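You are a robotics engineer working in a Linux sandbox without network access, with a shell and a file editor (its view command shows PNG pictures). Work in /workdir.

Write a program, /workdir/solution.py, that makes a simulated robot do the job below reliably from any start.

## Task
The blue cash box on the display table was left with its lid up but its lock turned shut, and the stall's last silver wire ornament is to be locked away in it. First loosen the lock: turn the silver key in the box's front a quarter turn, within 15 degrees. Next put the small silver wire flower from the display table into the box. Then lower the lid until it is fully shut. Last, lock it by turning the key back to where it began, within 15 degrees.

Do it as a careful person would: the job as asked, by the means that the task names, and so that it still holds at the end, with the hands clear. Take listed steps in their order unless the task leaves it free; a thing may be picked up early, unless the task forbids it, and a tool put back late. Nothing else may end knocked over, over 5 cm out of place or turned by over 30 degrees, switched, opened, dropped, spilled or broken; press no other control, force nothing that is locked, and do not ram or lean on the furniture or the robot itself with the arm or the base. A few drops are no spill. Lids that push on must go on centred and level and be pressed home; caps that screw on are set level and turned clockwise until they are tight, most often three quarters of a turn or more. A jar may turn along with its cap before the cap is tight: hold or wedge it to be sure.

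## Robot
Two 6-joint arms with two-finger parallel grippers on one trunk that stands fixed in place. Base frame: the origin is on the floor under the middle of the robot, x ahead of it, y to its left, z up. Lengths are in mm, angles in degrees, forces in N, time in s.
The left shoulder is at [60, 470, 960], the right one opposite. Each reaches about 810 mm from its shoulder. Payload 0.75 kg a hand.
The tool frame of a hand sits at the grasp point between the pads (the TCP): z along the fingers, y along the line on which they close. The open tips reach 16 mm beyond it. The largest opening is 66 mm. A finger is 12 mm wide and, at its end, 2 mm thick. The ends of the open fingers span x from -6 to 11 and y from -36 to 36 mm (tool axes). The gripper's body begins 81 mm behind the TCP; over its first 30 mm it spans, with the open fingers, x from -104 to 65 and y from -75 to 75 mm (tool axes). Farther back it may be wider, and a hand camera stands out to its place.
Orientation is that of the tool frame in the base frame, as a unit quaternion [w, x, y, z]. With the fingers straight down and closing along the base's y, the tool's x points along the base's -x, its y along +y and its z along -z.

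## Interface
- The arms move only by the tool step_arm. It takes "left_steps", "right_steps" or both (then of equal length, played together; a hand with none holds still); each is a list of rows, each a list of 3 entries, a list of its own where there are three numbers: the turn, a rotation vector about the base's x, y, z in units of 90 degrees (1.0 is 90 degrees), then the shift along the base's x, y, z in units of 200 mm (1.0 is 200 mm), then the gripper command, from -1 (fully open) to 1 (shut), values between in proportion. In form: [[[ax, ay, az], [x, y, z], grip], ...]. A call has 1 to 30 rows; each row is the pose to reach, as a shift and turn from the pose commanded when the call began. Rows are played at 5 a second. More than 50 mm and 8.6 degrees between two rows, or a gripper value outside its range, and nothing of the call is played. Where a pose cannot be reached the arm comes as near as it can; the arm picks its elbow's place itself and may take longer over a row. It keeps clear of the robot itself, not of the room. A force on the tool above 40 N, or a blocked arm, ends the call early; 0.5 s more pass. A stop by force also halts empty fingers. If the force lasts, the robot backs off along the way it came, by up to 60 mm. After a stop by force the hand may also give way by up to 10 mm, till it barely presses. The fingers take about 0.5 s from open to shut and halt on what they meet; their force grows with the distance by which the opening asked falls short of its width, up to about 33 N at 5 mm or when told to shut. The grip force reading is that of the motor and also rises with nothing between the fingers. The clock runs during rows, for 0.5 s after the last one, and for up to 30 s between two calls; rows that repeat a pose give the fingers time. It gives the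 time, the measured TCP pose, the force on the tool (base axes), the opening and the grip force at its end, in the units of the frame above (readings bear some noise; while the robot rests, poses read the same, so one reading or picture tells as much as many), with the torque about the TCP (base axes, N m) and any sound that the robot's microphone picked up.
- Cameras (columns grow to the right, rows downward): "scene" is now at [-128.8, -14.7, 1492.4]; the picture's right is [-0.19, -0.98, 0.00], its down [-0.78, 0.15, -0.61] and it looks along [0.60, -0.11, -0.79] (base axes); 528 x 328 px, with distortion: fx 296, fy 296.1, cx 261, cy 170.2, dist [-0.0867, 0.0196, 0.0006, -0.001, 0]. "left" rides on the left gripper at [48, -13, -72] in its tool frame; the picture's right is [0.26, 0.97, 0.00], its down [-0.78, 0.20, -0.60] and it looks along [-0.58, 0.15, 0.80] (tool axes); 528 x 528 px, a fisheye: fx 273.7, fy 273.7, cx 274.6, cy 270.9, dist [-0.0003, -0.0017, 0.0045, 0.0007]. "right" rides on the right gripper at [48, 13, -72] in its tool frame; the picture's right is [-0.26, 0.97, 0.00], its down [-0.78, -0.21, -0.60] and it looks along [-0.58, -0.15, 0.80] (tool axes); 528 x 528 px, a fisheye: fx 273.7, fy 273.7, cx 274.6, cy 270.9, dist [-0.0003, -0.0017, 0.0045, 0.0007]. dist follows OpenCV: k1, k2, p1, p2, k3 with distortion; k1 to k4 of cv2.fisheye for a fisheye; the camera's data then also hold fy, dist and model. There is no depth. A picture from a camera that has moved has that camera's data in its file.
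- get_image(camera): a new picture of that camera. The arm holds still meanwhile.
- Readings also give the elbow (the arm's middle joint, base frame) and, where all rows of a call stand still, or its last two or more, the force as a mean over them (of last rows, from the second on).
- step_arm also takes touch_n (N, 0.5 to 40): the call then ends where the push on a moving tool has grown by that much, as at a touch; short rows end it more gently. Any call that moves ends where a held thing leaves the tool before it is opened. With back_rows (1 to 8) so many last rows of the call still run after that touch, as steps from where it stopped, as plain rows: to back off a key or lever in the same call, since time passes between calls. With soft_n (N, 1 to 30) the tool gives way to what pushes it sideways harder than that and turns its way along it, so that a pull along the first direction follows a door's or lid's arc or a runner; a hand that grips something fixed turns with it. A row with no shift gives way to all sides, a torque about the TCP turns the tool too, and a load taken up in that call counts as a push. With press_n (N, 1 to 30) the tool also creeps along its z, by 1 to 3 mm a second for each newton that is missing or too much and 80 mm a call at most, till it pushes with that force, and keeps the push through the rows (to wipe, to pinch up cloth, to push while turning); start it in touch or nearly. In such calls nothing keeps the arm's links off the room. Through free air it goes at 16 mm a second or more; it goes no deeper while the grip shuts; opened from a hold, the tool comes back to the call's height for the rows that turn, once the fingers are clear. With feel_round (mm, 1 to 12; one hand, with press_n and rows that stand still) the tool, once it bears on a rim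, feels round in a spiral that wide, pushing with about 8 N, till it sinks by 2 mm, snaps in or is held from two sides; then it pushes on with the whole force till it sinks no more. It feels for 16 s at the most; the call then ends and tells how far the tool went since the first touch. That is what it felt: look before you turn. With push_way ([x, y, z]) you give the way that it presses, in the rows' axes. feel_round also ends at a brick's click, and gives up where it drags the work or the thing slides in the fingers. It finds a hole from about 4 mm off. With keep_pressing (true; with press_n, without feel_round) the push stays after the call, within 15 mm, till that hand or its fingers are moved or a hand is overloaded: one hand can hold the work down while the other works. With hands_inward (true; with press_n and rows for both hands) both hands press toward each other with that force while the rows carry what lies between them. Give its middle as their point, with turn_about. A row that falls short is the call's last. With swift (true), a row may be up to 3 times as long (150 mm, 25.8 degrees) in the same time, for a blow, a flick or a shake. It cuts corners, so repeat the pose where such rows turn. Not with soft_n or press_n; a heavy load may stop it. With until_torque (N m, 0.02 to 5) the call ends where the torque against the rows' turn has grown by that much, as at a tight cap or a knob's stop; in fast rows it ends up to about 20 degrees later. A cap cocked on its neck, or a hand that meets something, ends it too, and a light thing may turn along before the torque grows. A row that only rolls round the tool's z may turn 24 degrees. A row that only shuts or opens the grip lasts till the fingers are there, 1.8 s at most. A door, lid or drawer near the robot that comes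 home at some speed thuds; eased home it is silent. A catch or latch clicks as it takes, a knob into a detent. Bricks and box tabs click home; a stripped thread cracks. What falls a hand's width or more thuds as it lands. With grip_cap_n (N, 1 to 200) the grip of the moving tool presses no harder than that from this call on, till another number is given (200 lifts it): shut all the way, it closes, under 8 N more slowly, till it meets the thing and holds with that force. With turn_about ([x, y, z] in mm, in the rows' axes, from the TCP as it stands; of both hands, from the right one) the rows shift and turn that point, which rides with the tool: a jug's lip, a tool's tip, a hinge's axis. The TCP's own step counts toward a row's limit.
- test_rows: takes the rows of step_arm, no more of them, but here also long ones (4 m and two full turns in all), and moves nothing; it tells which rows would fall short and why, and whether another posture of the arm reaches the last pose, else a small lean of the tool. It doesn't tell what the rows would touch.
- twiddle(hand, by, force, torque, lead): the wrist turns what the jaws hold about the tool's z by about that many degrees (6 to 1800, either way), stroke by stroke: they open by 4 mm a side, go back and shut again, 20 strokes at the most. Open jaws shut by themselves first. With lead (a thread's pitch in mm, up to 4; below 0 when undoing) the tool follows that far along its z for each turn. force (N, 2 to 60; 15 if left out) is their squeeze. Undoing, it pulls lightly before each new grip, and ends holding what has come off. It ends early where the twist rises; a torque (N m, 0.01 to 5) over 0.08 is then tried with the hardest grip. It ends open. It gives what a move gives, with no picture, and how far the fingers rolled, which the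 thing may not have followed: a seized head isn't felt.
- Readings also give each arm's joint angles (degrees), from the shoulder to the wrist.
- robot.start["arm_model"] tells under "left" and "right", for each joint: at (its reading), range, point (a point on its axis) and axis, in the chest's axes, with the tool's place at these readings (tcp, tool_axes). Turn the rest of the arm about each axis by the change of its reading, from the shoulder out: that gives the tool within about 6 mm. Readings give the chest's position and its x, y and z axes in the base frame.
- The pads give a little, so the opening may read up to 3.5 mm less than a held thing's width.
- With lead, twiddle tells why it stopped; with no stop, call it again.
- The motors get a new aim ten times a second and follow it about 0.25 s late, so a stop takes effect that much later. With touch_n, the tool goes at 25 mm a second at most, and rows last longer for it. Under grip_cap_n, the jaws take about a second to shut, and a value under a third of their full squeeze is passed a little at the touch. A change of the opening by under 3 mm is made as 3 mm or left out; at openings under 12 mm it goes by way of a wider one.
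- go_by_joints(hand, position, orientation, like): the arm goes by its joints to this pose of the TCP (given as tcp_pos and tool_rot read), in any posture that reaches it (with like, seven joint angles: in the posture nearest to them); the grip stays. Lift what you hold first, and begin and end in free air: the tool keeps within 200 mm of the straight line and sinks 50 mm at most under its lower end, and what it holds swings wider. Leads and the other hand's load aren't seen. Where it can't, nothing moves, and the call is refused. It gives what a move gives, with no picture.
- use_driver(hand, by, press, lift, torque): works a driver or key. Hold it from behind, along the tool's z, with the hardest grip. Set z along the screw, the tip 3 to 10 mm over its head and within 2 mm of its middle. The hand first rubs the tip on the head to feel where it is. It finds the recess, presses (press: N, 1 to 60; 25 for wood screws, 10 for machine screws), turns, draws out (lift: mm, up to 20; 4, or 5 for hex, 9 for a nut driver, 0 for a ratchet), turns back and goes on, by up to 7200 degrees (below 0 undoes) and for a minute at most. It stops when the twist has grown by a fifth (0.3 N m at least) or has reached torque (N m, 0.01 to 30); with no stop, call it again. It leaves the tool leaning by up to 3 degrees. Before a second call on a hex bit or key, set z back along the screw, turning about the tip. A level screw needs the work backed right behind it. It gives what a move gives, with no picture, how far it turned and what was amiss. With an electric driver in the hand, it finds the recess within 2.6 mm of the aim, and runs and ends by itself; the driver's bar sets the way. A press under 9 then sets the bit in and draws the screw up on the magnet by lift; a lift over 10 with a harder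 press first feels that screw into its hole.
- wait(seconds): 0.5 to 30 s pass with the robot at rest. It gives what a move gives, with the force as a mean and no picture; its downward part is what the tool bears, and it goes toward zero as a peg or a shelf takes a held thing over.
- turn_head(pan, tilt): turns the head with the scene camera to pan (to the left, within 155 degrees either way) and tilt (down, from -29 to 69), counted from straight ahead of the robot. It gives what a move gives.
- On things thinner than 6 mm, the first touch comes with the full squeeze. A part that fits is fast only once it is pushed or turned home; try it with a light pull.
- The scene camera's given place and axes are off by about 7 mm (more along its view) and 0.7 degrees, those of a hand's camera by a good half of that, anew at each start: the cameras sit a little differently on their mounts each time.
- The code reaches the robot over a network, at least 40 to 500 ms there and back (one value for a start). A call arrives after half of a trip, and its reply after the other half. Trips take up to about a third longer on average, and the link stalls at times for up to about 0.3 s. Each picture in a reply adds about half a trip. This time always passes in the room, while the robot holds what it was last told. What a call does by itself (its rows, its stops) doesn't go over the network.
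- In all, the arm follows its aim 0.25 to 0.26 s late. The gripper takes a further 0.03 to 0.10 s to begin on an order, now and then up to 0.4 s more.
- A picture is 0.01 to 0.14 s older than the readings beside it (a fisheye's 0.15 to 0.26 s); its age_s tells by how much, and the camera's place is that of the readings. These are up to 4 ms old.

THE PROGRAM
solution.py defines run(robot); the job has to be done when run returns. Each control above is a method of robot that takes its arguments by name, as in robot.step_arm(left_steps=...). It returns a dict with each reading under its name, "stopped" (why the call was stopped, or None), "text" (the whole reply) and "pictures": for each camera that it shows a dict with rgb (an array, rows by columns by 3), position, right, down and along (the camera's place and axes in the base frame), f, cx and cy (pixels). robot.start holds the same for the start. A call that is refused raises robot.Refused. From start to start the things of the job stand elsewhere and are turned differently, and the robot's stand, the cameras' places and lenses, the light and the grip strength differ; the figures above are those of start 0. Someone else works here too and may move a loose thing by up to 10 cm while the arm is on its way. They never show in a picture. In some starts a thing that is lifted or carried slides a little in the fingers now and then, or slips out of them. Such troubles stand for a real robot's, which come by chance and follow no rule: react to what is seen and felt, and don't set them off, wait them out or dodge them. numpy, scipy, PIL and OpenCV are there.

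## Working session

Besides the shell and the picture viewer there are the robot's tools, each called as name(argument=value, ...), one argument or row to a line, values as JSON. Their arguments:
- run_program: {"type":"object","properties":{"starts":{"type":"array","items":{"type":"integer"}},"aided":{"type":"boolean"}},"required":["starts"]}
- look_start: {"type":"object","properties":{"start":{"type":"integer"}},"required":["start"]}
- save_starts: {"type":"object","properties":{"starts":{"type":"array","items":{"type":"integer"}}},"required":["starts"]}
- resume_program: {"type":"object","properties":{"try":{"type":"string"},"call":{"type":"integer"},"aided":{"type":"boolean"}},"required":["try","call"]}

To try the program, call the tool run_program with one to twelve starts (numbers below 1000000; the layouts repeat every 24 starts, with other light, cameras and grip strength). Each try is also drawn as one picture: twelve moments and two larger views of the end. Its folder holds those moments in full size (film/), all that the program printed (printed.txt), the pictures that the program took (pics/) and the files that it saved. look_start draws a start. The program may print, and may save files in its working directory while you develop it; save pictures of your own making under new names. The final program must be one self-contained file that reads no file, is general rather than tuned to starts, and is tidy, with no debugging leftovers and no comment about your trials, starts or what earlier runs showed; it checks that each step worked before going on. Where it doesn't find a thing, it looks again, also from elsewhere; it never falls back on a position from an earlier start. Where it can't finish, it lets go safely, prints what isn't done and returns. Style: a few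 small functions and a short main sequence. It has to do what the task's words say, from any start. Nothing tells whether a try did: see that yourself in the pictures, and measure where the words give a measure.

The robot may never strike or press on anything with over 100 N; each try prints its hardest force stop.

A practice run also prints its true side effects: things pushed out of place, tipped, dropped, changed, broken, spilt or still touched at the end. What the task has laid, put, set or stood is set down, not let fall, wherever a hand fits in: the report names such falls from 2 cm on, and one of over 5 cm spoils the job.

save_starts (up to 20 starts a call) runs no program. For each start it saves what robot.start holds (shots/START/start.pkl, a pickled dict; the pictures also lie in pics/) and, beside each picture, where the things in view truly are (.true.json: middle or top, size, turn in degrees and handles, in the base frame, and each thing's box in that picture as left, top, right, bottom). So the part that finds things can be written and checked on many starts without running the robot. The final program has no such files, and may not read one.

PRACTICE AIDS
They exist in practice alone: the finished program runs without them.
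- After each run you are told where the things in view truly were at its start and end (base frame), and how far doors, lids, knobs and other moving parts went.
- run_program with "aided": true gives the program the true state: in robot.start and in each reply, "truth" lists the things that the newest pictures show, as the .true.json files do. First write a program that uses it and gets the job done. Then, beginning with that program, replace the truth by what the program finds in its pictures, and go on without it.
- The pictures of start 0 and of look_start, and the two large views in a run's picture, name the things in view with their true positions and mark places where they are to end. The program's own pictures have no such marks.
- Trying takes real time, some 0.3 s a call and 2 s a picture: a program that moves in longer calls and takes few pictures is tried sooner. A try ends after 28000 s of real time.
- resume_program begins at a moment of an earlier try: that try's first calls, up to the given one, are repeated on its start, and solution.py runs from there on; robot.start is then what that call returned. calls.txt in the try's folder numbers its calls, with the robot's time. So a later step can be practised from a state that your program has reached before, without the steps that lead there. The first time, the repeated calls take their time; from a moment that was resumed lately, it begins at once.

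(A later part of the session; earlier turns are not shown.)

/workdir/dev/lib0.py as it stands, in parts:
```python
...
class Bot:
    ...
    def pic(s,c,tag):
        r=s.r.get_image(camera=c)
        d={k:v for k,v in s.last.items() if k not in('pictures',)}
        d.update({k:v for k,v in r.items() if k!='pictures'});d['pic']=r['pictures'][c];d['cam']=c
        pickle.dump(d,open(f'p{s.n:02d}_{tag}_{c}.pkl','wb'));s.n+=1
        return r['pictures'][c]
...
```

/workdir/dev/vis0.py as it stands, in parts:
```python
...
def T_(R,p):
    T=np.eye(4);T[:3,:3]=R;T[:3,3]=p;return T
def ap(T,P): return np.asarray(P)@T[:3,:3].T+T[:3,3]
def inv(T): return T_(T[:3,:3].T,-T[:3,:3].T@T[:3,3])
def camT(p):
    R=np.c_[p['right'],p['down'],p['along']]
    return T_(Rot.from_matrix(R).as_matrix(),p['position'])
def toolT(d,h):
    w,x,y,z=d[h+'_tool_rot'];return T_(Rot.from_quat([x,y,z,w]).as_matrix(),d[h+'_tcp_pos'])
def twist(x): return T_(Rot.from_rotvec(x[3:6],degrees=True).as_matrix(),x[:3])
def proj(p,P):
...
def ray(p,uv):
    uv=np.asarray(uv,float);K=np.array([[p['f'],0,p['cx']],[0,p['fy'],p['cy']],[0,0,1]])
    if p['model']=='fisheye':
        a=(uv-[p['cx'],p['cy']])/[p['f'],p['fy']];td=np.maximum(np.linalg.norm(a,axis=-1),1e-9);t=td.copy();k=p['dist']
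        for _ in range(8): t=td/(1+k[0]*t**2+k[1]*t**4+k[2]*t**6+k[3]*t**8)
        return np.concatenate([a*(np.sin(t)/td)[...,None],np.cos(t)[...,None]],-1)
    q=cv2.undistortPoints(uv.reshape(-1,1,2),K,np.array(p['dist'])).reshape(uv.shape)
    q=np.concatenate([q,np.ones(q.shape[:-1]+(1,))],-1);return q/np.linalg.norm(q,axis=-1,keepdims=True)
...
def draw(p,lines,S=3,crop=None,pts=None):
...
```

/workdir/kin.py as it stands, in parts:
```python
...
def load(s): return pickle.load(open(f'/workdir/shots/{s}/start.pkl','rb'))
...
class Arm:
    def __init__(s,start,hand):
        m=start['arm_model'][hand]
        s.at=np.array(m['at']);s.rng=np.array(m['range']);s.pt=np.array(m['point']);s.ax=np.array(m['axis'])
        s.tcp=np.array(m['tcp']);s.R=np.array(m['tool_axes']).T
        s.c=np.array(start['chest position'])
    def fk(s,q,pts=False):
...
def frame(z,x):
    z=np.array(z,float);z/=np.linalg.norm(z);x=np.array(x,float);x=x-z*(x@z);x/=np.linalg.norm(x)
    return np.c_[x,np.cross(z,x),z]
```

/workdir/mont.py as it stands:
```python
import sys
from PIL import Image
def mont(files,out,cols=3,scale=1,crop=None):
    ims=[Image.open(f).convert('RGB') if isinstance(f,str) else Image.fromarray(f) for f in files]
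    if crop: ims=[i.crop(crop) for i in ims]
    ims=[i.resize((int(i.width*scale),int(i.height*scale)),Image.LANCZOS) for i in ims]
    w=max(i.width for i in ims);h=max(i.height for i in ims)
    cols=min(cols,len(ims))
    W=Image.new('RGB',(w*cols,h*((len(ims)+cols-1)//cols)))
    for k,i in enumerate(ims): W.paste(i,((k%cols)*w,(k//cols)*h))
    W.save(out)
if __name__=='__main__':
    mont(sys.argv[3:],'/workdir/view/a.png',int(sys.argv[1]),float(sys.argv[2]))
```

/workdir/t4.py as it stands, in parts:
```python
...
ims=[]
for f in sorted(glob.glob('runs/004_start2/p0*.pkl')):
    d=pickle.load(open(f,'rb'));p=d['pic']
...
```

View /workdir/view/a.png

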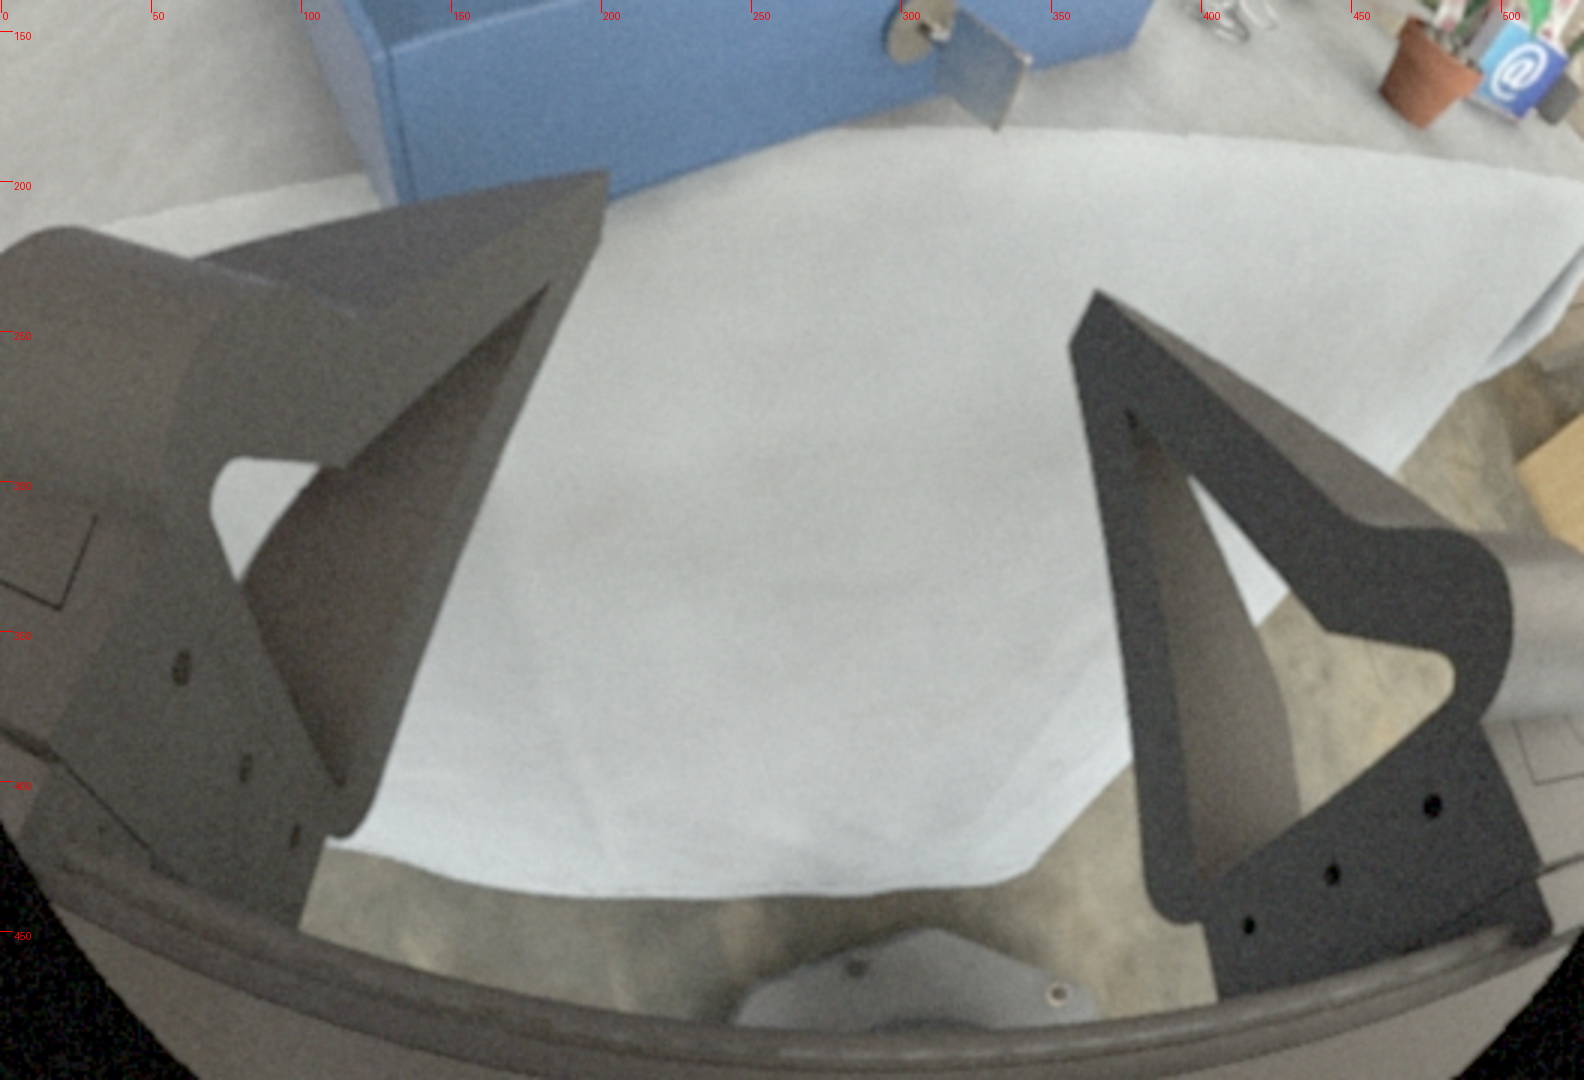

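View /workdir/view/b.png

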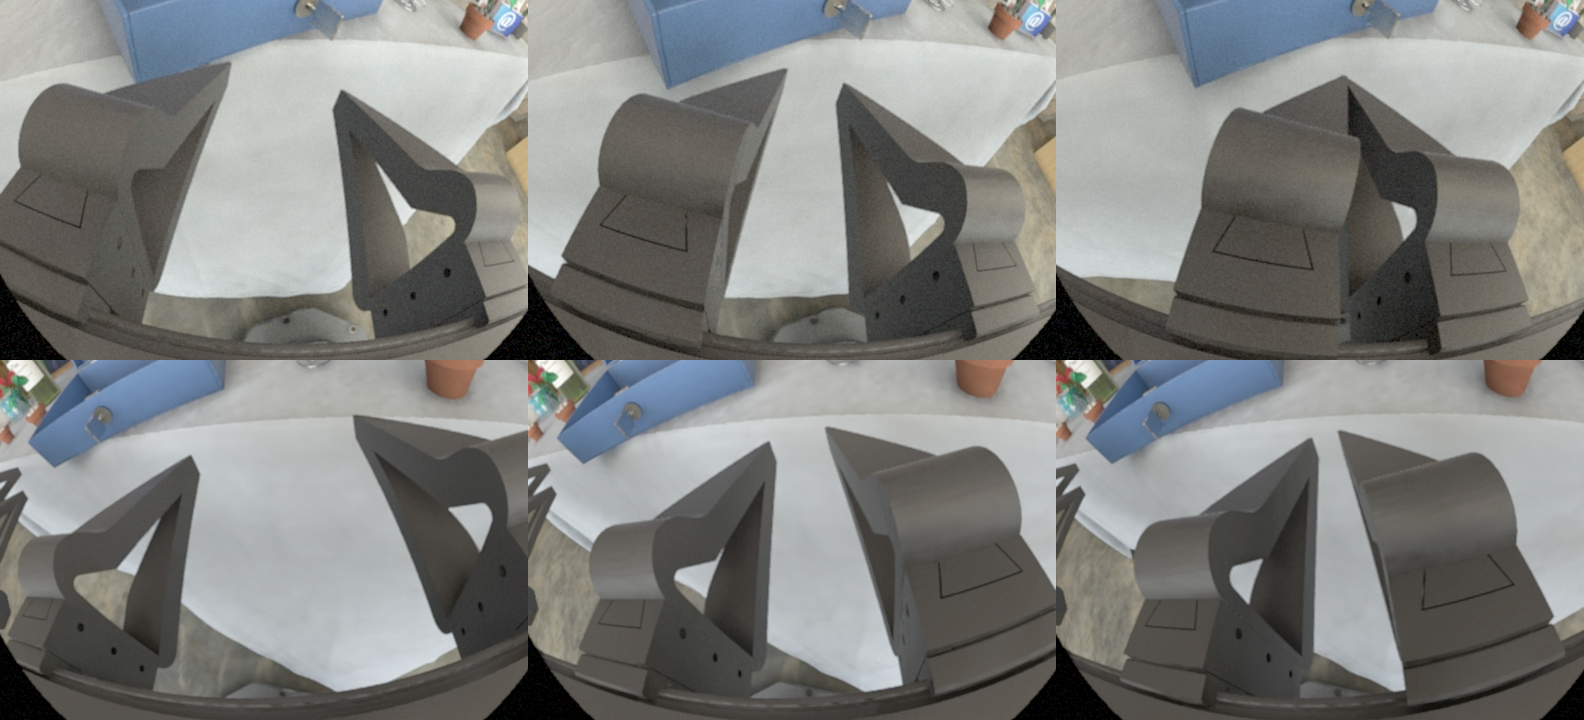

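```bash
cd /workdir; cat > t6.py <<'E'
import sys;sys.path.insert(0,'dev')
from vis0 import *
from kin import load
from mont import mont
import glob
obs=[]
for f in sorted(glob.glob('runs/005_start2/p0*.pkl')):
    d=pickle.load(open(f,'rb'));h=d['cam']
    if d[h+'_gripper_width']>15: obs.append((('2',h),d['pic'],inv(toolT(d,h))@camT(d['pic']),d[h+'_gripper_width']))
for s in range(28):
    d=load(s)
    for h in ['left','right']: obs.append(((str(s),h),d['pictures'][h],inv(toolT(d,h))@camT(d['pictures'][h]),66.))
keys=sorted(set(o[0] for o in obs))
# nominal mount: mean
M={h:None for h in['left','right']}
for h in M:
    A=[o[2] for o in obs if o[0][1]==h]
    M[h]=T_(Rot.from_matrix([a[:3,:3] for a in A]).mean().as_matrix(),np.mean([a[:3,3] for a in A],0));print(h,M[h])
k,p,_,w=obs[0]
for uv,y in [((202,196.5),-33),((200,220),-33),((124,410),-33),((366,236),33),((356,254),33),((381,432),33),((115,297),-33),((442,350),33),((183,234),-33),((377,278),33)]:
    r=M['left'][:3,:3]@ray(p,uv);o=M['left'][:3,3];print(uv,o+r*(y-o[1])/r[1])
def tri(a,b):
    o=M['left'][:3,3];ra=M['left'][:3,:3]@ray(p,a);rb=M['left'][:3,:3]@ray(p,b)
    m=np.array([1,-1,1]);t=np.linalg.lstsq(np.c_[ra,-rb*m],o*m-o,rcond=None)[0];return o+ra*t[0]
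pickle.dump((obs,keys,M),open('fingerobs.pkl','wb'))
E
python3 t6.py
```

```text
left [[  0.26  -0.78  -0.58  48.2 ]
 [  0.97   0.21   0.15 -12.8 ]
 [ -0.    -0.6    0.8  -72.56]
 [  0.     0.     0.     1.  ]]
right [[ -0.26  -0.78  -0.58  48.27]
 [  0.97  -0.21  -0.15  12.7 ]
 [  0.    -0.6    0.8  -72.15]
 [  0.     0.     0.     1.  ]]
(202, 196.5) [ -1.02 -33.    39.67]
(200, 220) [-14.85 -33.    43.24]
(124, 410) [-18.15 -33.   -49.78]
(366, 236) [10.19 33.   14.66]
(356, 254) [ 1.11 33.   15.57]
(381, 432) [-13.16  33.   -49.55]
(115, 297) [ 12.12 -33.   -40.5 ]
(442, 350) [ 15.66  33.   -42.99]
(183, 234) [ -4.32 -33.    11.02]
(377, 278) [ 5.87 33.   -5.69]
```

```bash
cd /workdir; cat > t7.py <<'E'
import sys;sys.path.insert(0,'dev')
from vis0 import *
from mont import mont
obs,keys,M=pickle.load(open('fingerobs.pkl','rb'))
def lines(m,w,n=(6,24,10)):
    x0,x1,xb,xt,yt,yo,zt=m
    out=[]
    for s in(-1,1):
        A=[x1,s*(w/2+yo),zt];A2=[x1,s*w/2,zt];Bp=[x0,s*w/2,zt];C=[xb,s*w/2,-45];D=[xt,s*(w/2+yt),-20]
        for a,b,k in [(A2,Bp,n[0]),(Bp,C,n[1]),(D,A,n[2])]:
            a=np.array(a,float);b=np.array(b,float);t=np.linspace(0,1,k+2)[1:-1,None]
            out.append((a+(b-a)*t,np.tile((b-a)/np.linalg.norm(b-a)*s,(k,1))))
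    return np.concatenate([o[0] for o in out]),np.concatenate([o[1] for o in out])
def uvn(p,C,P,Tn):
    uv=proj(p,ap(C,P));t=proj(p,ap(C,P+.1*Tn))-uv;t/=np.linalg.norm(t,axis=-1,keepdims=True)
    return uv,np.stack([-t[...,1],t[...,0]],-1)
def samp(im,uv): return ndi.map_coordinates(im,[uv[...,1],uv[...,0]],order=1,mode='nearest')
L=[np.log(cv2.GaussianBlur(o[1]['rgb'].astype(np.float32).max(2),(0,0),.8)+10) for o in obs]
G=[cv2.GaussianBlur(o[1]['rgb'].astype(np.float32).max(2),(0,0),.8) for o in obs]
m=np.array([-5,6,-16,18,8,1,16.])
# first get the model from hand labels
lab={0:[((202,196.5),(200,220),(124,410),(65,226)),((366,236),(356,254),(381,432),(485,314))]}
p=obs[0][1]
def f(x):
    C=inv(twist(np.r_[x[:3],0,0,0])@M['left']);r=[]
    for s,l in zip((-1,1),lab[0]):
        P=np.array([[x[3],s*33,16],[x[4],s*33,16],[x[5],s*33,x[6]],[x[7],s*(33+x[8]),x[9+(s>0)]]])
        r+=list((proj(p,ap(C,P))-np.array(l)).ravel())
    return np.r_[r,x[:3]/10]
r=least_squares(f,[0,0,0,6,-5,-15,-50,18,8,-30,-30]);print(r.x,r.fun)
x=r.x;m=np.array([x[4],x[3],x[4]+(x[5]-x[4])*61/(16-x[6]),x[3]+(x[7]-x[3])*36/(16-x[9]),x[8]*36/(16-x[9]),0.5,16]);print(m)
def camC(h,o): return inv(M[h]@twist(np.r_[0,0,0,o[3:]]))@twist(np.r_[-o[:3],0,0,0])
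off={}
g=np.arange(-9,9.1,1.);grid=np.stack(np.meshgrid(g,g,g),-1).reshape(-1,3)
for i,o in enumerate(obs):
    if o[0] in off: continue
    P,Tn=lines(m,o[3]);C=inv(M[o[0][1]])
    uv,n=uvn(o[1],C,P[None]-grid[:,None],Tn)
    sc=np.clip(samp(L[i],uv+3*n)-samp(L[i],uv-3*n),-.6,.6).mean(1)
    j=np.argmax(abs(sc));off[o[0]]=np.r_[grid[j],0,0,0];sg=np.sign(sc[j])
print(sg)
for it,R in enumerate([5,4,3,2,2]):
    meas=[]
    for i,o in enumerate(obs):
        P,Tn=lines(m,o[3]);uv,n=uvn(o[1],camC(o[0][1],off[o[0]]),P,Tn);n=n*sg
        s=np.arange(-R,R+.01,.25);pr=samp(G[i],uv[:,None]+(s[:,None]+1)*n[:,None])-samp(G[i],uv[:,None]+(s[:,None]-1)*n[:,None])
        j=pr.argmax(1);w=(pr.max(1)>14)&(j>0)&(j<len(s)-1)
        meas.append((uv+s[j][:,None]*n,n,w))
    def F(x):
        mm=x[:7];O=x[7:].reshape(-1,6);r=[]
        for o,(q,n,w) in zip(obs,meas):
            P,_=lines(mm,o[3]);uv=proj(o[1],ap(camC(o[0][1],O[keys.index(o[0])]),P));r.append(((uv-q)*n).sum(1)*w)
        return np.r_[np.concatenate(r),(O/[3,3,3,.25,.25,.25]).ravel()*.5,(mm[6]-16)*20*FIX]
    FIX=0
    r=least_squares(F,np.r_[m,np.concatenate([off[k] for k in keys])],loss='soft_l1',f_scale=.5,max_nfev=6)
    m=r.x[:7];O=r.x[7:].reshape(-1,6);off=dict(zip(keys,O))
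    print(it,m,np.median(abs(r.fun[r.fun!=0])),'mean',O.mean(0),'sd',O.std(0))
for h in M: print(h,np.mean([off[k] for k in keys if k[1]==h],0))
print(off[('2','left')],off[('2','right')]);print(np.abs(O).max(0))
pickle.dump((m,off),open('fingerfit.pkl','wb'))
ims=[]
for i in [0,2,3,10,13,40]:
    o=obs[i];P,_=lines(m,o[3]);ims.append(draw(o[1],[],S=1,pts=proj(o[1],ap(camC(o[0][1],off[o[0]]),P)))[150:480])
mont(ims,'view/a.png',3)
E
time python3 t7.py
```

```text
[ -0.    -2.16  -4.63   7.48  -2.13 -15.05 -54.6   21.33  15.55 -39.69 -39.15] [-3.23 -1.01 -4.29 -1.82  5.71 -1.77  0.    0.   -2.18 -0.39 -1.49  0.78  2.89  3.45  0.   -0.   -0.   -0.22 -0.46]
[ -2.13   7.48 -13.29  16.43  10.05   0.5   16.  ]
1.0
0 [ -2.3    7.97 -13.35  16.87  10.08  -0.51  16.21] 0.5377521391901314 mean [-1.07  0.48 -0.22  0.14  0.03  0.03] sd [3.35 2.97 3.87 0.22 0.4  0.62]
1 [ -2.48   8.06 -13.35  16.94   9.55  -1.24  16.27] 0.4367993645091224 mean [-1.06  0.47 -0.21  0.17  0.03  0.04] sd [3.32 3.02 3.88 0.17 0.44 0.72]
2 [ -2.79   8.6  -13.21  17.6    7.1   -3.88  16.6 ] 0.2649141009779723 mean [-1.07  0.36 -0.21  0.25  0.09  0.06] sd [3.05 3.42 3.96 0.33 1.05 0.92]
3 [ -2.99   8.13 -13.18  17.49   7.26  -2.69  16.61] 0.22958392055619944 mean [-1.05  0.36 -0.2   0.25  0.11  0.06] sd [2.95 3.54 4.04 0.43 1.35 0.86]
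4 [ -3.16   7.41 -13.21  17.     8.73  -0.67  16.63] 0.21534869642136184 mean [-1.    0.34 -0.2   0.27  0.11  0.07] sd [2.91 3.8  4.08 0.5  1.64 0.75]
left [-0.53  3.44 -0.38  0.25 -1.44 -0.59]
right [-1.47 -2.76 -0.02  0.28  1.66  0.74]
[ 0.42  0.85 -6.88  0.55 -2.08 -0.68] [-0.3  -2.87 -7.9   1.02  1.67  0.82]
[6.85 7.26 9.56 1.67 2.74 2.29]
real	1m35.104s
user	1m39.888s
sys	0m0.557s
```

View /workdir/view/a.png

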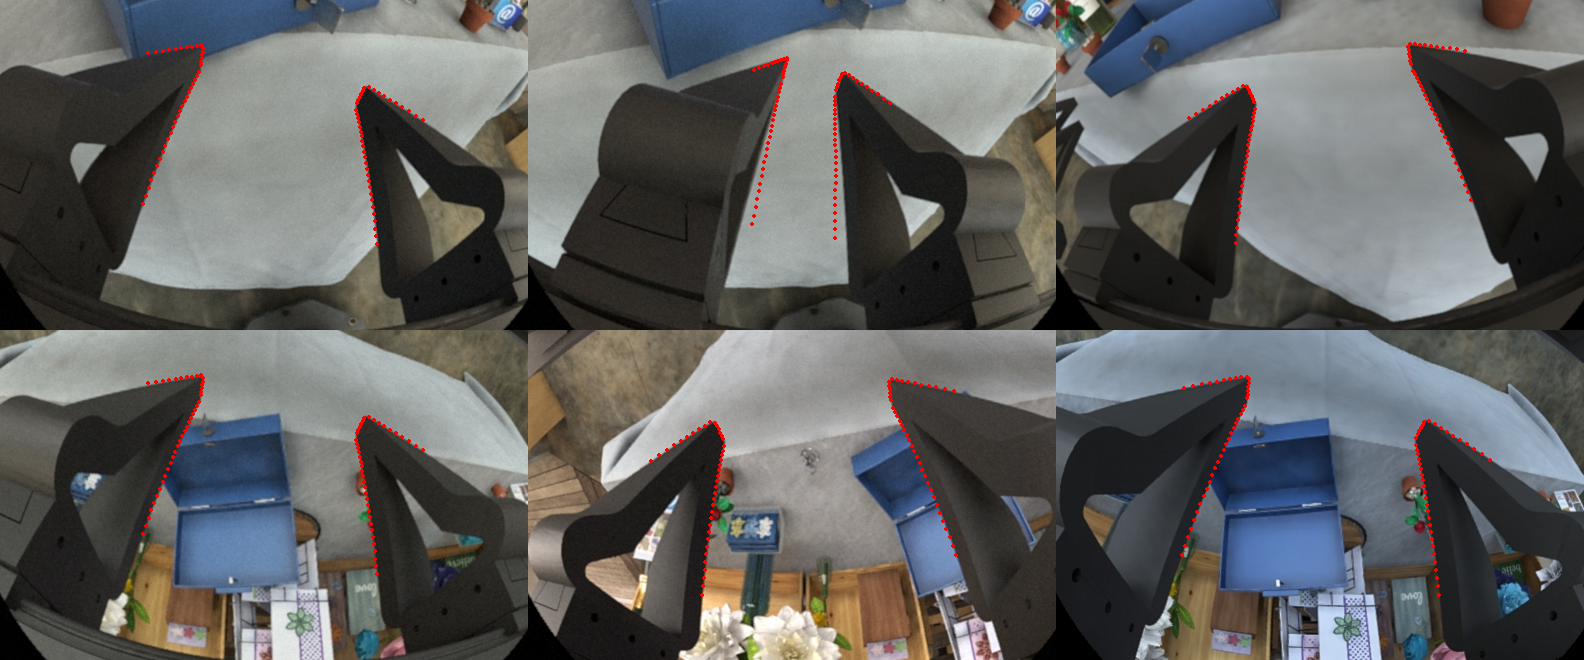

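```bash
cd /workdir; python3 - <<'E'
s=open('t7.py').read()
s=s.replace("x0,x1,xb,xt,yt,yo,zt=m","x0,x1,xb,xt,yt,yo,zt,y0,y1,yb,z0=m")
s=s.replace("A2=[x1,s*w/2,zt];Bp=[x0,s*w/2,zt];C=[xb,s*w/2,-45]","A2=[x1,s*(w/2+y1),zt];Bp=[x0,s*(w/2+y0),z0];C=[xb,s*(w/2+yb),-45]")
a=s.index("m=np.array([-5");b=s.index("def camC")
s=s[:a]+"m=np.array([-4,7,-15,17,11,1,16,0,0,3.5,16.])\n"+s[b:]
s=s.replace("x[:7]","x[:11]").replace("x[7:]","x[11:]")
s=s.replace("[5,4,3,2,2]","[7,5,4,3,2,2]")
s=s.replace("r=least_squares(F,np.r_[m,np.concatenate([off[k] for k in keys])],loss='soft_l1',f_scale=.5,max_nfev=6)",
"""x0=np.r_[m,np.concatenate([off[k] for k in keys])];N=len(F(x0));S=np.zeros((N,len(x0)),bool);S[:,:11]=1
    for i,o in enumerate(obs): j=keys.index(o[0]);S[i*80:i*80+80,11+6*j:17+6*j]=1
    S[80*len(obs):-1,11:]=np.eye(len(x0)-11)
    from scipy.optimize._numdiff import approx_derivative,group_columns
    from scipy.sparse import csr_matrix
    S=csr_matrix(S);gr=group_columns(S)
    r=least_squares(F,x0,jac=lambda x:approx_derivative(F,x,method='2-point',sparsity=(S,gr)).toarray(),loss='soft_l1',f_scale=.5,max_nfev=12)""")
open('t7.py','w').write(s)
E
time python3 t7.py
```

```text
1.0
0 [ -1.84   8.03 -22.7   16.36  16.28   1.66  17.58   0.06   0.23   5.92  16.97] 0.16531720781106873 mean [-0.03  0.38  0.65  0.    0.08  0.02] sd [3.56 2.8  3.95 0.17 0.24 0.22]
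1 [ -1.75   7.94 -24.09  15.45  17.79   2.26  16.66   0.     0.15   6.25  16.39] 0.16924333989056484 mean [-0.03  0.37  0.07 -0.    0.08  0.01] sd [3.56 2.77 3.95 0.21 0.27 0.24]
2 [ -1.76   7.89 -24.07  15.39  17.76   2.37  16.57   0.01   0.16   6.25  16.3 ] 0.20274077379706867 mean [-0.04  0.37 -0.04 -0.01  0.08  0.01] sd [3.57 2.79 3.94 0.21 0.27 0.23]
3 [ -1.74   7.9  -24.03  15.4   17.75   2.39  16.52  -0.     0.14   6.23  16.27] 0.21270892911902056 mean [-0.04  0.36 -0.04 -0.01  0.08  0.01] sd [3.57 2.78 3.93 0.21 0.28 0.23]
4 [ -1.74   7.87 -24.05  15.38  17.79   2.46  16.52  -0.     0.14   6.25  16.26] 0.22506985255055129 mean [-0.04  0.37 -0.05 -0.01  0.08  0.01] sd [3.57 2.79 3.93 0.21 0.27 0.23]
5 [ -1.72   7.91 -24.05  15.37  17.84   2.34  16.53  -0.01   0.14   6.25  16.25] 0.22740056333245656 mean [-0.04  0.36 -0.05 -0.    0.08  0.01] sd [3.58 2.79 3.93 0.21 0.27 0.23]
left [ 0.56  0.1  -0.25 -0.07  0.18  0.  ]
right [-0.64  0.62  0.15  0.06 -0.02  0.02]
[ 1.77 -3.41 -6.47 -0.01 -0.13  0.2 ] [ 1.1   0.72 -7.74  0.51  0.03  0.11]
[7.95 6.42 9.64 0.51 0.95 0.64]
real	0m27.490s
user	0m37.375s
sys	0m0.618s
```

View /workdir/view/a.png

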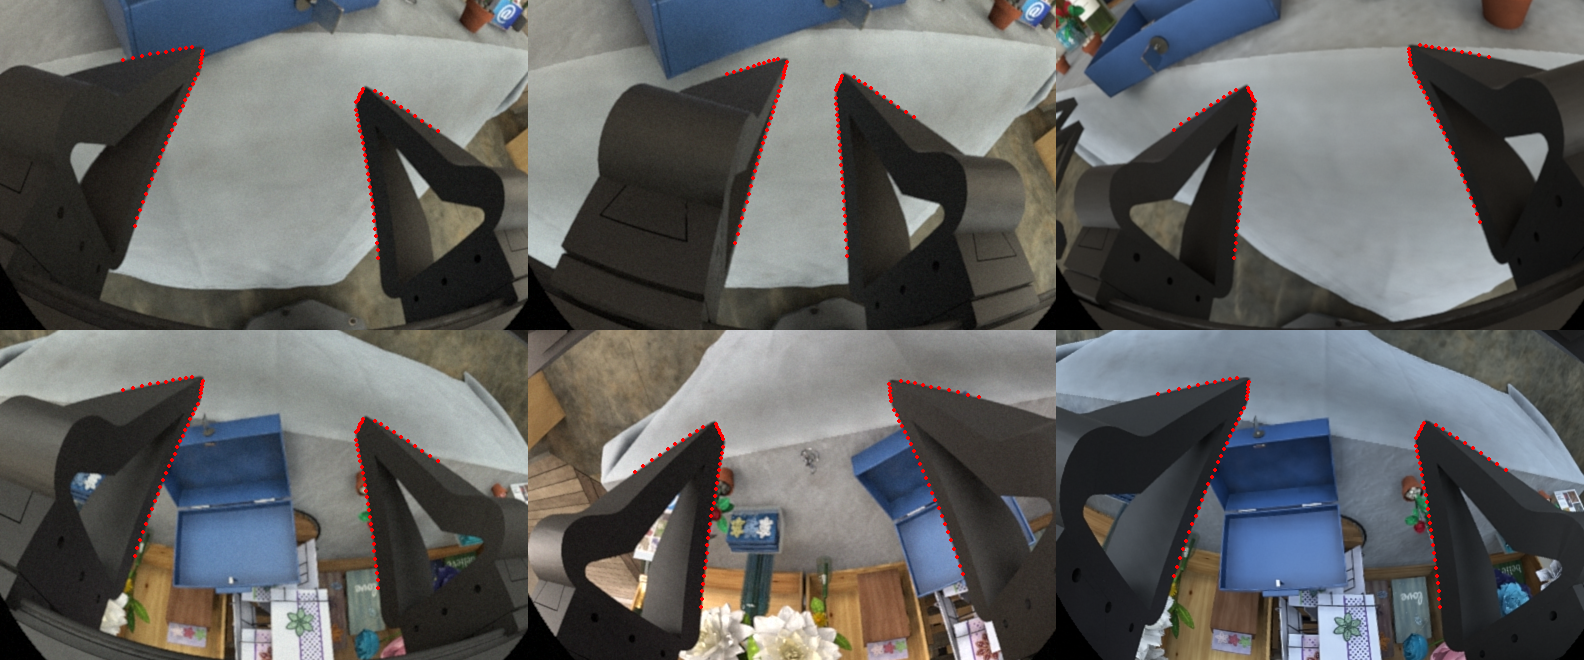

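```bash
cd /workdir; cat > dev/a_geom.py <<'E'
"""Unlock the cash box, put the wire flower in, lower the lid and lock the box again.

The arms' readings are several degrees off, so every approach is steered by the hand's camera: the camera is
placed on the hand by the outline of the fingers, and the hand is placed in the room by the outline of the box.
Poses are 4 x 4 matrices; lengths are in mm and angles in degrees.
"""
import cv2
import numpy as np
from scipy import ndimage
from scipy.optimize import least_squares
from scipy.spatial.transform import Rotation

X, Y, Z = np.eye(3)
TABLE_Z = 740.0

# The box's frame: origin under its middle, x from the key to the hinge, y to the left, z up.
BOX_LOW, BOX_HIGH = np.array([-85.0, -125.0, 0.0]), np.array([85.0, 125.0, 54.0])
WALL, FLOOR = 2.0, 3.0
HINGE = np.array([85.0, 0.0, 54.0])
LID_LOW, LID_HIGH = np.array([-170.0, -125.0, 0.0]), np.array([0.0, 125.0, 14.0])  # from the hinge, when shut
LIP_LOW, LIP_HIGH = np.array([-184.0, -35.0, 4.0]), np.array([-170.0, 35.0, 8.0])
LID_OPEN = 105.0
KEY = np.array([-85.0, 0.0, 30.0])  # where the key's axis meets the box's front
PLATE_RADIUS, PLATE_HEIGHT = 13.0, 3.0

# A finger in the tool frame, y counted outward from half the opening: its outline as the hand's camera sees it,
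# and further points that enclose the rest of it.
FINGER_OUTLINE = np.array([[15.4, 17.8, -20.0], [7.9, 2.3, 16.5], [7.9, 0.1, 16.5], [-1.7, 0.0, 16.3],
                           [-24.0, 6.25, -45.0]])
FINGER_HULL = np.array([[29.0, 3.0, -46.0], [29.0, 32.0, -46.0], [26.0, 32.0, -70.0], [-28.0, 6.0, -75.0]])


class Failure(Exception):
    """A step could not be done."""


# ---------------------------------------------------------------- geometry

def unit(v):
    return v / np.linalg.norm(v, axis=-1, keepdims=True)


def pose(position=(0, 0, 0), axes=np.eye(3)):
    matrix = np.eye(4)
    matrix[:3, :3], matrix[:3, 3] = axes, position
    return matrix


def turn(vector):
    return Rotation.from_rotvec(vector, degrees=True).as_matrix()


def turn_between(a, b):
    """The rotation vector that takes pose a's axes to pose b's."""
    return Rotation.from_matrix(b[:3, :3] @ a[:3, :3].T).as_rotvec(degrees=True)


def nudge(six):
    return pose(six[:3], turn(six[3:6]))


def turn_about(point, vector):
    return pose(point) @ pose(axes=turn(vector)) @ pose(-np.asarray(point))


def inverse(matrix):
    return pose(-matrix[:3, :3].T @ matrix[:3, 3], matrix[:3, :3].T)


def apply(matrix, points):
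    return np.asarray(points) @ matrix[:3, :3].T + matrix[:3, 3]


def tool_axes(along, camera_side):
    z = unit(np.asarray(along, float))
    x = unit(camera_side - z * (z @ camera_side))
    return np.column_stack([x, np.cross(z, x), z])


def heading(bearing, pitch=0.0):
    """The direction with this bearing that points down by pitch."""
    return turn(Z * bearing) @ turn(Y * pitch) @ X


def bearing_of(vector):
    return np.degrees(np.arctan2(vector[1], vector[0]))


def line_samples(a, b, count):
    """Points along a line, without its ends, and its direction at each."""
    points = a + (b - a) * ((np.arange(count) + 0.5) / count)[:, None]
    return points, np.tile(unit(b - a), (count, 1))


def joined(pieces):
    return tuple(np.concatenate(column) for column in zip(*pieces))


E
cat > dev/b_pic.py <<'E'
# ---------------------------------------------------------------- pictures

class Picture:
    """A picture with its camera's lens; points and rays are in the camera's frame."""

    def __init__(self, data):
        self.rgb = data["rgb"].astype(np.float32)
        self.fisheye = data["model"] == "fisheye"
        self.focal, self.centre = np.array([data["f"], data["fy"]]), np.array([data["cx"], data["cy"]])
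        self.dist = np.asarray(data["dist"], float)
        axes = Rotation.from_matrix(np.column_stack([data["right"], data["down"], data["along"]]))
        self.place = pose(data["position"], axes.as_matrix())
        self.smooth = cv2.GaussianBlur(self.rgb, (0, 0), 0.9)
        self.bright = self.smooth.max(axis=2)
        rows, columns = np.indices(self.bright.shape)
        self.free = np.ones(self.bright.shape, np.uint8)
        if self.fisheye:
            self.free[np.hypot(columns - self.centre[0], rows - self.centre[1]) > 290] = 0
        red, green, blue = np.moveaxis(self.smooth, 2, 0)
        tint = (blue - red) / (blue + red + 12)
        cloth = (np.abs(tint - 0.03) < 0.14) & (self.bright > np.percentile(self.bright, 60))
        self.tint = tint - np.median(tint[cloth])
        self.blue = np.clip((self.tint - 0.13) / 0.06, -1, 1)  # 1 on the box's paint, -1 off it
        self.blue[green > blue] = -1

    def project(self, points):
        x, y, z = np.moveaxis(points, -1, 0)
        k = self.dist
        if self.fisheye:
            radius = np.maximum(np.hypot(x, y), 1e-9)
            t = np.arctan2(radius, z)
            scale = t * (1 + np.polyval([k[3], k[2], k[1], k[0], 0], np.minimum(t, 1.5) ** 2)) / radius
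            flat = [x * scale, y * scale]
        else:
            x, y = x / z, y / z
            r2 = x * x + y * y
            scale = 1 + np.polyval([k[4], k[1], k[0], 0], r2)
            flat = [x * scale + 2 * k[2] * x * y + k[3] * (r2 + 2 * x * x),
                    y * scale + 2 * k[3] * x * y + k[2] * (r2 + 2 * y * y)]
        return np.stack(flat, axis=-1) * self.focal + self.centre

    def rays(self, pixels):
        flat = ((np.asarray(pixels, float) - self.centre) / self.focal).reshape(-1, 1, 2)
        undistort = cv2.fisheye.undistortPoints if self.fisheye else cv2.undistortPoints
        flat = undistort(flat, np.eye(3), self.dist).reshape(np.shape(pixels))
        return unit(np.concatenate([flat, np.ones(flat.shape[:-1] + (1,))], axis=-1))

    def edge_pixels(self, to_camera, points, directions):
        """Where points of edges lie in the picture, and the edges' normals there."""
        pixels = self.project(apply(to_camera, points))
        along = unit(self.project(apply(to_camera, points + 0.1 * directions)) - pixels + 1e-12)
        return pixels, np.stack([-along[..., 1], along[..., 0]], axis=-1)

    def is_free(self, pixels):
        return ndimage.map_coordinates(self.free, [pixels[..., 1], pixels[..., 0]], order=0) > 0

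    def hide(self, points, margin):
        """Marks the hull of these points as not to be looked at."""
        hull = cv2.convexHull(np.clip(self.project(points), -2000, 2000).astype(np.int32))
        cv2.fillConvexPoly(self.free, hull, 0)
        cv2.polylines(self.free, [hull], True, 0, 2 * margin)


def sample(image, pixels):
    return ndimage.map_coordinates(image, [pixels[..., 1], pixels[..., 0]], order=1, mode="nearest")


def profiles(pixels, normals, offsets):
    return pixels[:, None] + normals[:, None] * offsets[:, None]


def strongest_step(image, pixels, normals, reach, least):
    """Seeks the steepest rise of the image along each normal; gives its pixel and whether there is one."""
    offsets = np.arange(-reach, reach + 0.1, 0.25)
    rise = (sample(image, profiles(pixels, normals, offsets + 1))
            - sample(image, profiles(pixels, normals, offsets - 1)))
    best = rise.argmax(axis=1)
    found = (rise.max(axis=1) > least) & (best > 0) & (best < len(offsets) - 1)
    return pixels + normals * offsets[best, None], found


def fit_edges(picture, to_camera, six, points, targets, normals, spread, tolerance):
    """The six numbers, held to zero by spread, with which to_camera(six) lays the points on the found edges."""
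    def misses(values):
        across = ((picture.project(apply(to_camera(values), points)) - targets) * normals).sum(axis=1)
        return np.concatenate([np.arctan(across / tolerance), 0.5 * values / spread])
    result = least_squares(misses, six, x_scale=spread, max_nfev=12)
    return result.x, np.abs(result.fun[:len(points)]) < np.pi / 4


# ---------------------------------------------------------------- finding the fingers

def finger_points(points, side, opening):
    return (points + Y * opening / 2) * [1, side, 1]


def find_mount(picture, given, opening):
    """The camera's true pose in the tool frame, from the open fingers' outline, and the share of it that fits."""
    pieces = []
    for side in (-1, 1):
        corners = finger_points(FINGER_OUTLINE, side, opening)
        for first, count in ((0, 12), (2, 6), (3, 24)):
            points, directions = line_samples(corners[first], corners[first + 1], count)
            pieces.append((points, directions * side))
    points, directions = joined(pieces)

    def to_camera(six):
        return inverse(pose(six[:3]) @ given @ pose(axes=turn(six[3:])))

    shifts = np.mgrid[-12:12.1:1.2, -12:12.1:1.2, -12:12.1:1.2].reshape(3, -1).T
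    pixels, normals = picture.edge_pixels(inverse(given), points - shifts[:, None], directions)
    light = np.log(picture.bright + 10)
    contrast = np.clip(sample(light, pixels + 3 * normals) - sample(light, pixels - 3 * normals), -0.6, 0.6)
    six = np.concatenate([shifts[contrast.mean(axis=1).argmax()], np.zeros(3)])
    for reach in (6, 4, 2.5):
        pixels, normals = picture.edge_pixels(to_camera(six), points, directions)
        targets, found = strongest_step(picture.bright, pixels, normals, reach, 12)
        six, good = fit_edges(picture, to_camera, six, points[found], targets[found], normals[found],
                              np.repeat([4.0, 0.25], 3), reach / 3)
    return inverse(to_camera(six)), good.sum() / len(points)


def hide_gripper(picture, mount, opening):
    to_camera = inverse(mount)
    for side in (-1, 1):
        outline, hull = finger_points(FINGER_OUTLINE, side, opening), finger_points(FINGER_HULL, side, opening)
        picture.hide(apply(to_camera, outline), 4)
        picture.hide(apply(to_camera, np.vstack([outline[[0, 4]], hull])), 6)
    picture.free[int(picture.centre[1]) + 165:] = 0


# ---------------------------------------------------------------- finding the box

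def lid_pose(angle):
    return pose(HINGE, turn(Y * angle))


def box_blocks(lid):
    """The box as blocks, each a pose in the box's frame and two corners; lid is its angle, or None to leave it out."""
    blocks = [(pose(), BOX_LOW, BOX_HIGH)]
    if lid is not None:
        blocks += [(lid_pose(lid), LID_LOW, LID_HIGH), (lid_pose(lid), LIP_LOW, LIP_HIGH)]
    return blocks


def hit_distance(blocks, origin, rays):
    """How far each ray goes before it meets a block; infinite where it meets none."""
    nearest = np.full(rays.shape[:-1], np.inf)
    for place, low, high in blocks:
        start, way = apply(inverse(place), origin), rays @ place[:3, :3] + 1e-12
        a, b = (low - start) / way, (high - start) / way
        enter, leave = np.minimum(a, b).max(axis=-1), np.maximum(a, b).min(axis=-1)
        nearest = np.where((enter < leave) & (enter > 0), np.minimum(nearest, enter), nearest)
    return nearest


def block_edges(blocks):
    pieces = []
    for place, low, high in blocks:
        for axis, way in enumerate(np.eye(3)):
            for corner in np.ndindex(2, 2):
                a = np.where(np.insert(corner, axis, 0), high, low)
                length = (high - low)[axis]
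                count = max(1, int(length / (3 if length < 100 else 6)))
                pieces.append(line_samples(apply(place, a), apply(place, a + way * length), count))
    return joined(pieces)


def box_outline(picture, to_camera, lid):
    """The points of the box's outline that can be seen, their pixels, and normals that point off the paint."""
    blocks, camera = box_blocks(lid), inverse(to_camera)
    points, directions = block_edges(blocks)
    pixels, normals = picture.edge_pixels(to_camera, points, directions)
    seen = picture.is_free(pixels)
    points, pixels, normals = points[seen], pixels[seen], normals[seen]
    if len(points):
        rays = picture.rays(profiles(pixels, normals, np.array([-0.7, 0.7]))) @ camera[:3, :3].T
        before, behind = np.isfinite(hit_distance(blocks, camera[:3, 3], rays)).T
        rim = before != behind
        points, pixels, normals = points[rim], pixels[rim], (normals * np.where(before, 1, -1)[:, None])[rim]
    return points, pixels, normals


def plate_outline(picture, to_camera):
    """The same for the round plate of the lock."""
    angles = np.radians(np.arange(0, 360, 12))
    outward = np.column_stack([0 * angles, np.cos(angles), np.sin(angles)])
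    towards_camera = inverse(to_camera)[:3, 3] - KEY
    far_side = outward @ towards_camera < 0
    points = KEY + outward * PLATE_RADIUS - X * PLATE_HEIGHT * far_side[:, None] * 0 - X * PLATE_HEIGHT * far_side[:, None]
    pixels, normals = picture.edge_pixels(to_camera, points, np.cross(X, outward))
    normals *= np.sign(((pixels.mean(axis=0) - pixels) * normals).sum(axis=1))[:, None]
    seen = picture.is_free(pixels) & (-unit(towards_camera)[0] > 0.35)
    return points[seen], pixels[seen], normals[seen]


def paint_border(picture, pixels, normals, reach):
    """Seeks, as far as reach along each normal, where the box's paint ends."""
    depth = int(np.clip(reach / 2, 3, 12))
    offsets = np.arange(-reach - depth, reach + depth + 1.0)
    line = profiles(pixels, normals, offsets)
    total = np.cumsum(sample(picture.blue, line) * picture.is_free(line), axis=1)
    step = (2 * total[:, depth:-depth] - total[:, :-2 * depth] - total[:, 2 * depth:]) / (2 * depth)
    offsets = offsets[depth:-depth] + 0.5
    best = (step - 0.25 * np.abs(offsets) / reach).argmax(axis=1)
    return pixels + normals * offsets[best, None], step[np.arange(len(best)), best] > 0.6


def colour_border(picture, pixels, normals, reach):
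    """The same to a fraction of a pixel, by the steepest change between the colours on either side."""
    offsets = np.arange(-reach - 1, reach + 1.1, 0.25)
    line = profiles(pixels, normals, offsets)
    colours = np.stack([sample(picture.smooth[..., channel], line) for channel in range(3)], axis=-1)
    change = ((colours[:, 8:] - colours[:, :-8]) * unit(colours[:, -1:] - colours[:, :1] + 1e-6)).sum(axis=2)
    best = change.argmax(axis=1)
    tints = sample(picture.tint, line[:, [0, -1]])
    found = (tints[:, 0] - tints[:, 1] > 0.07) & (best > 0) & (best < change.shape[1] - 1)
    return pixels + normals * offsets[4 + best, None], found & picture.is_free(line).all(axis=1)


def fit_box(picture, to_camera, lid, spread, reaches, six=np.zeros(6)):
    """Fits to_camera(six) to the box's outline; gives six, how many points fit, and their share of those in view."""
    good = points = np.zeros(0)
    for reach in reaches:
        outline = [box_outline(picture, to_camera(six), lid)]
        if reach <= 6 and picture.fisheye:
            outline.append(plate_outline(picture, to_camera(six)))
        points, pixels, normals = joined(outline)
        if len(points) < 12:
            return six, 0, 0.0
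        targets, found = (paint_border if reach > 3 else colour_border)(picture, pixels, normals, reach)
        six, good = fit_edges(picture, to_camera, six, points[found], targets[found], normals[found], spread,
                              max(reach / 3, 0.9))
    return six, int(good.sum()), good.sum() / len(points)


E
cat > dev/tl.py <<'E'
import pickle,glob,sys,time
sys.path.insert(0,'/workdir')
from mont import mont
from PIL import Image,ImageDraw
import numpy as np
np.set_printoptions(precision=2,suppress=True,linewidth=200)
def toolT(d,h):
    w,x,y,z=d[h+'_tool_rot'];return pose(d[h+'_tcp_pos'],Rotation.from_quat([x,y,z,w]).as_matrix())
def boxT(b): return pose([b['centre'][0],b['centre'][1],740],turn(Z*(b['yaw']+90)))
def show(pic,pts=(),S=1,crop=None,mask=False,lines=(),col=(255,0,0),gamma=1):
    a=pic.rgb.copy()
    if gamma!=1: a=255*(a/255)**gamma
    if mask: a[pic.free==0]*=[1,.6,.6]
    im=Image.fromarray(a.astype(np.uint8));im=im.resize((im.width*S,im.height*S),Image.BICUBIC);D=ImageDraw.Draw(im)
    for u,v in (np.array(pts).reshape(-1,2)+.5)*S-.5: D.ellipse([u-1,v-1,u+1,v+1],fill=col)
    for L in lines: D.line([tuple(x) for x in (np.array(L)+.5)*S-.5],fill=(255,255,0))
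    if crop: im=im.crop([c*S for c in crop])
    return np.array(im)
E
cat > t8.py <<'E'
for f in ['a_geom','b_pic','tl']: exec(open(f'dev/{f}.py').read())
import kin
d0=kin.load(2);MT={}
for h in ['left','right']:
    p=Picture(d0['pictures'][h]);t=time.time();MT[h],q=find_mount(p,inverse(toolT(d0,h))@p.place,66);print(h,MT[h][:3,3],q,time.time()-t)
B=boxT({'centre':[586,95],'yaw':-70});ims=[]
for f in sorted(glob.glob('runs/004_start2/p0*.pkl'))+['runs/005_start2/p01_g_left.pkl','runs/005_start2/p06_g_right.pkl']:
    d=pickle.load(open(f,'rb'));h=d['cam']
    if h=='scene': continue
    p=Picture(d['pic']);hide_gripper(p,MT[h],d[h+'_gripper_width']);T=toolT(d,h)
    tc=lambda s: inverse(T@nudge(s)@MT[h])@B
    t=time.time();six,n,q=fit_box(p,tc,105,np.repeat([12.,5],3),[50,30,18,10,6,3,2])
    print(f,six,n,q,time.time()-t)
    ims.append(show(p,joined([box_outline(p,tc(six),105),plate_outline(p,tc(six))])[1],mask=True)[:400])
mont(ims,'view/a.png',3)
E
python3 t8.py
```

```text
left [ 50.15 -16.25 -78.82] 0.9761904761904762 0.3216512203216553
right [ 49.64  13.44 -79.69] 1.0 0.22388482093811035
runs/004_start2/p01_key_left.pkl [  1.41  16.75 -14.73  -1.6    4.65   4.27] 132 0.7135135135135136 0.08126425743103027
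runs/004_start2/p02_key_left.pkl [  5.04  12.1  -17.15  -4.55   4.42   3.4 ] 129 0.6548223350253807 0.07599234580993652
runs/004_start2/p03_key_left.pkl [  6.11  14.33 -17.46  -4.71   4.17   3.34] 128 0.6918918918918919 0.10169458389282227
runs/004_start2/p05_flower_right.pkl [-1.3   1.93  5.38  2.41  0.43  0.94] 55 0.9016393442622951 0.05258798599243164
runs/004_start2/p06_flower_right.pkl [ 0.55 -3.22  1.05  0.84  0.1   0.85] 31 0.9117647058823529 0.05571413040161133
runs/004_start2/p07_flower_right.pkl [ 0.37 -2.88  1.31  0.74  0.08  0.98] 24 0.96 0.05452680587768555
runs/004_start2/p08_side_right.pkl [-14.61   7.28   4.18   4.2    2.79   1.54] 101 0.7318840579710145 0.0705714225769043
runs/005_start2/p01_g_left.pkl [-4.27 22.9  -5.54 -6.39  2.17  4.09] 117 0.6802325581395349 0.08202052116394043
runs/005_start2/p06_g_right.pkl [ 2.33 -6.29 -1.53  0.97  1.64  1.08] 157 0.7511961722488039 0.07107377052307129
```

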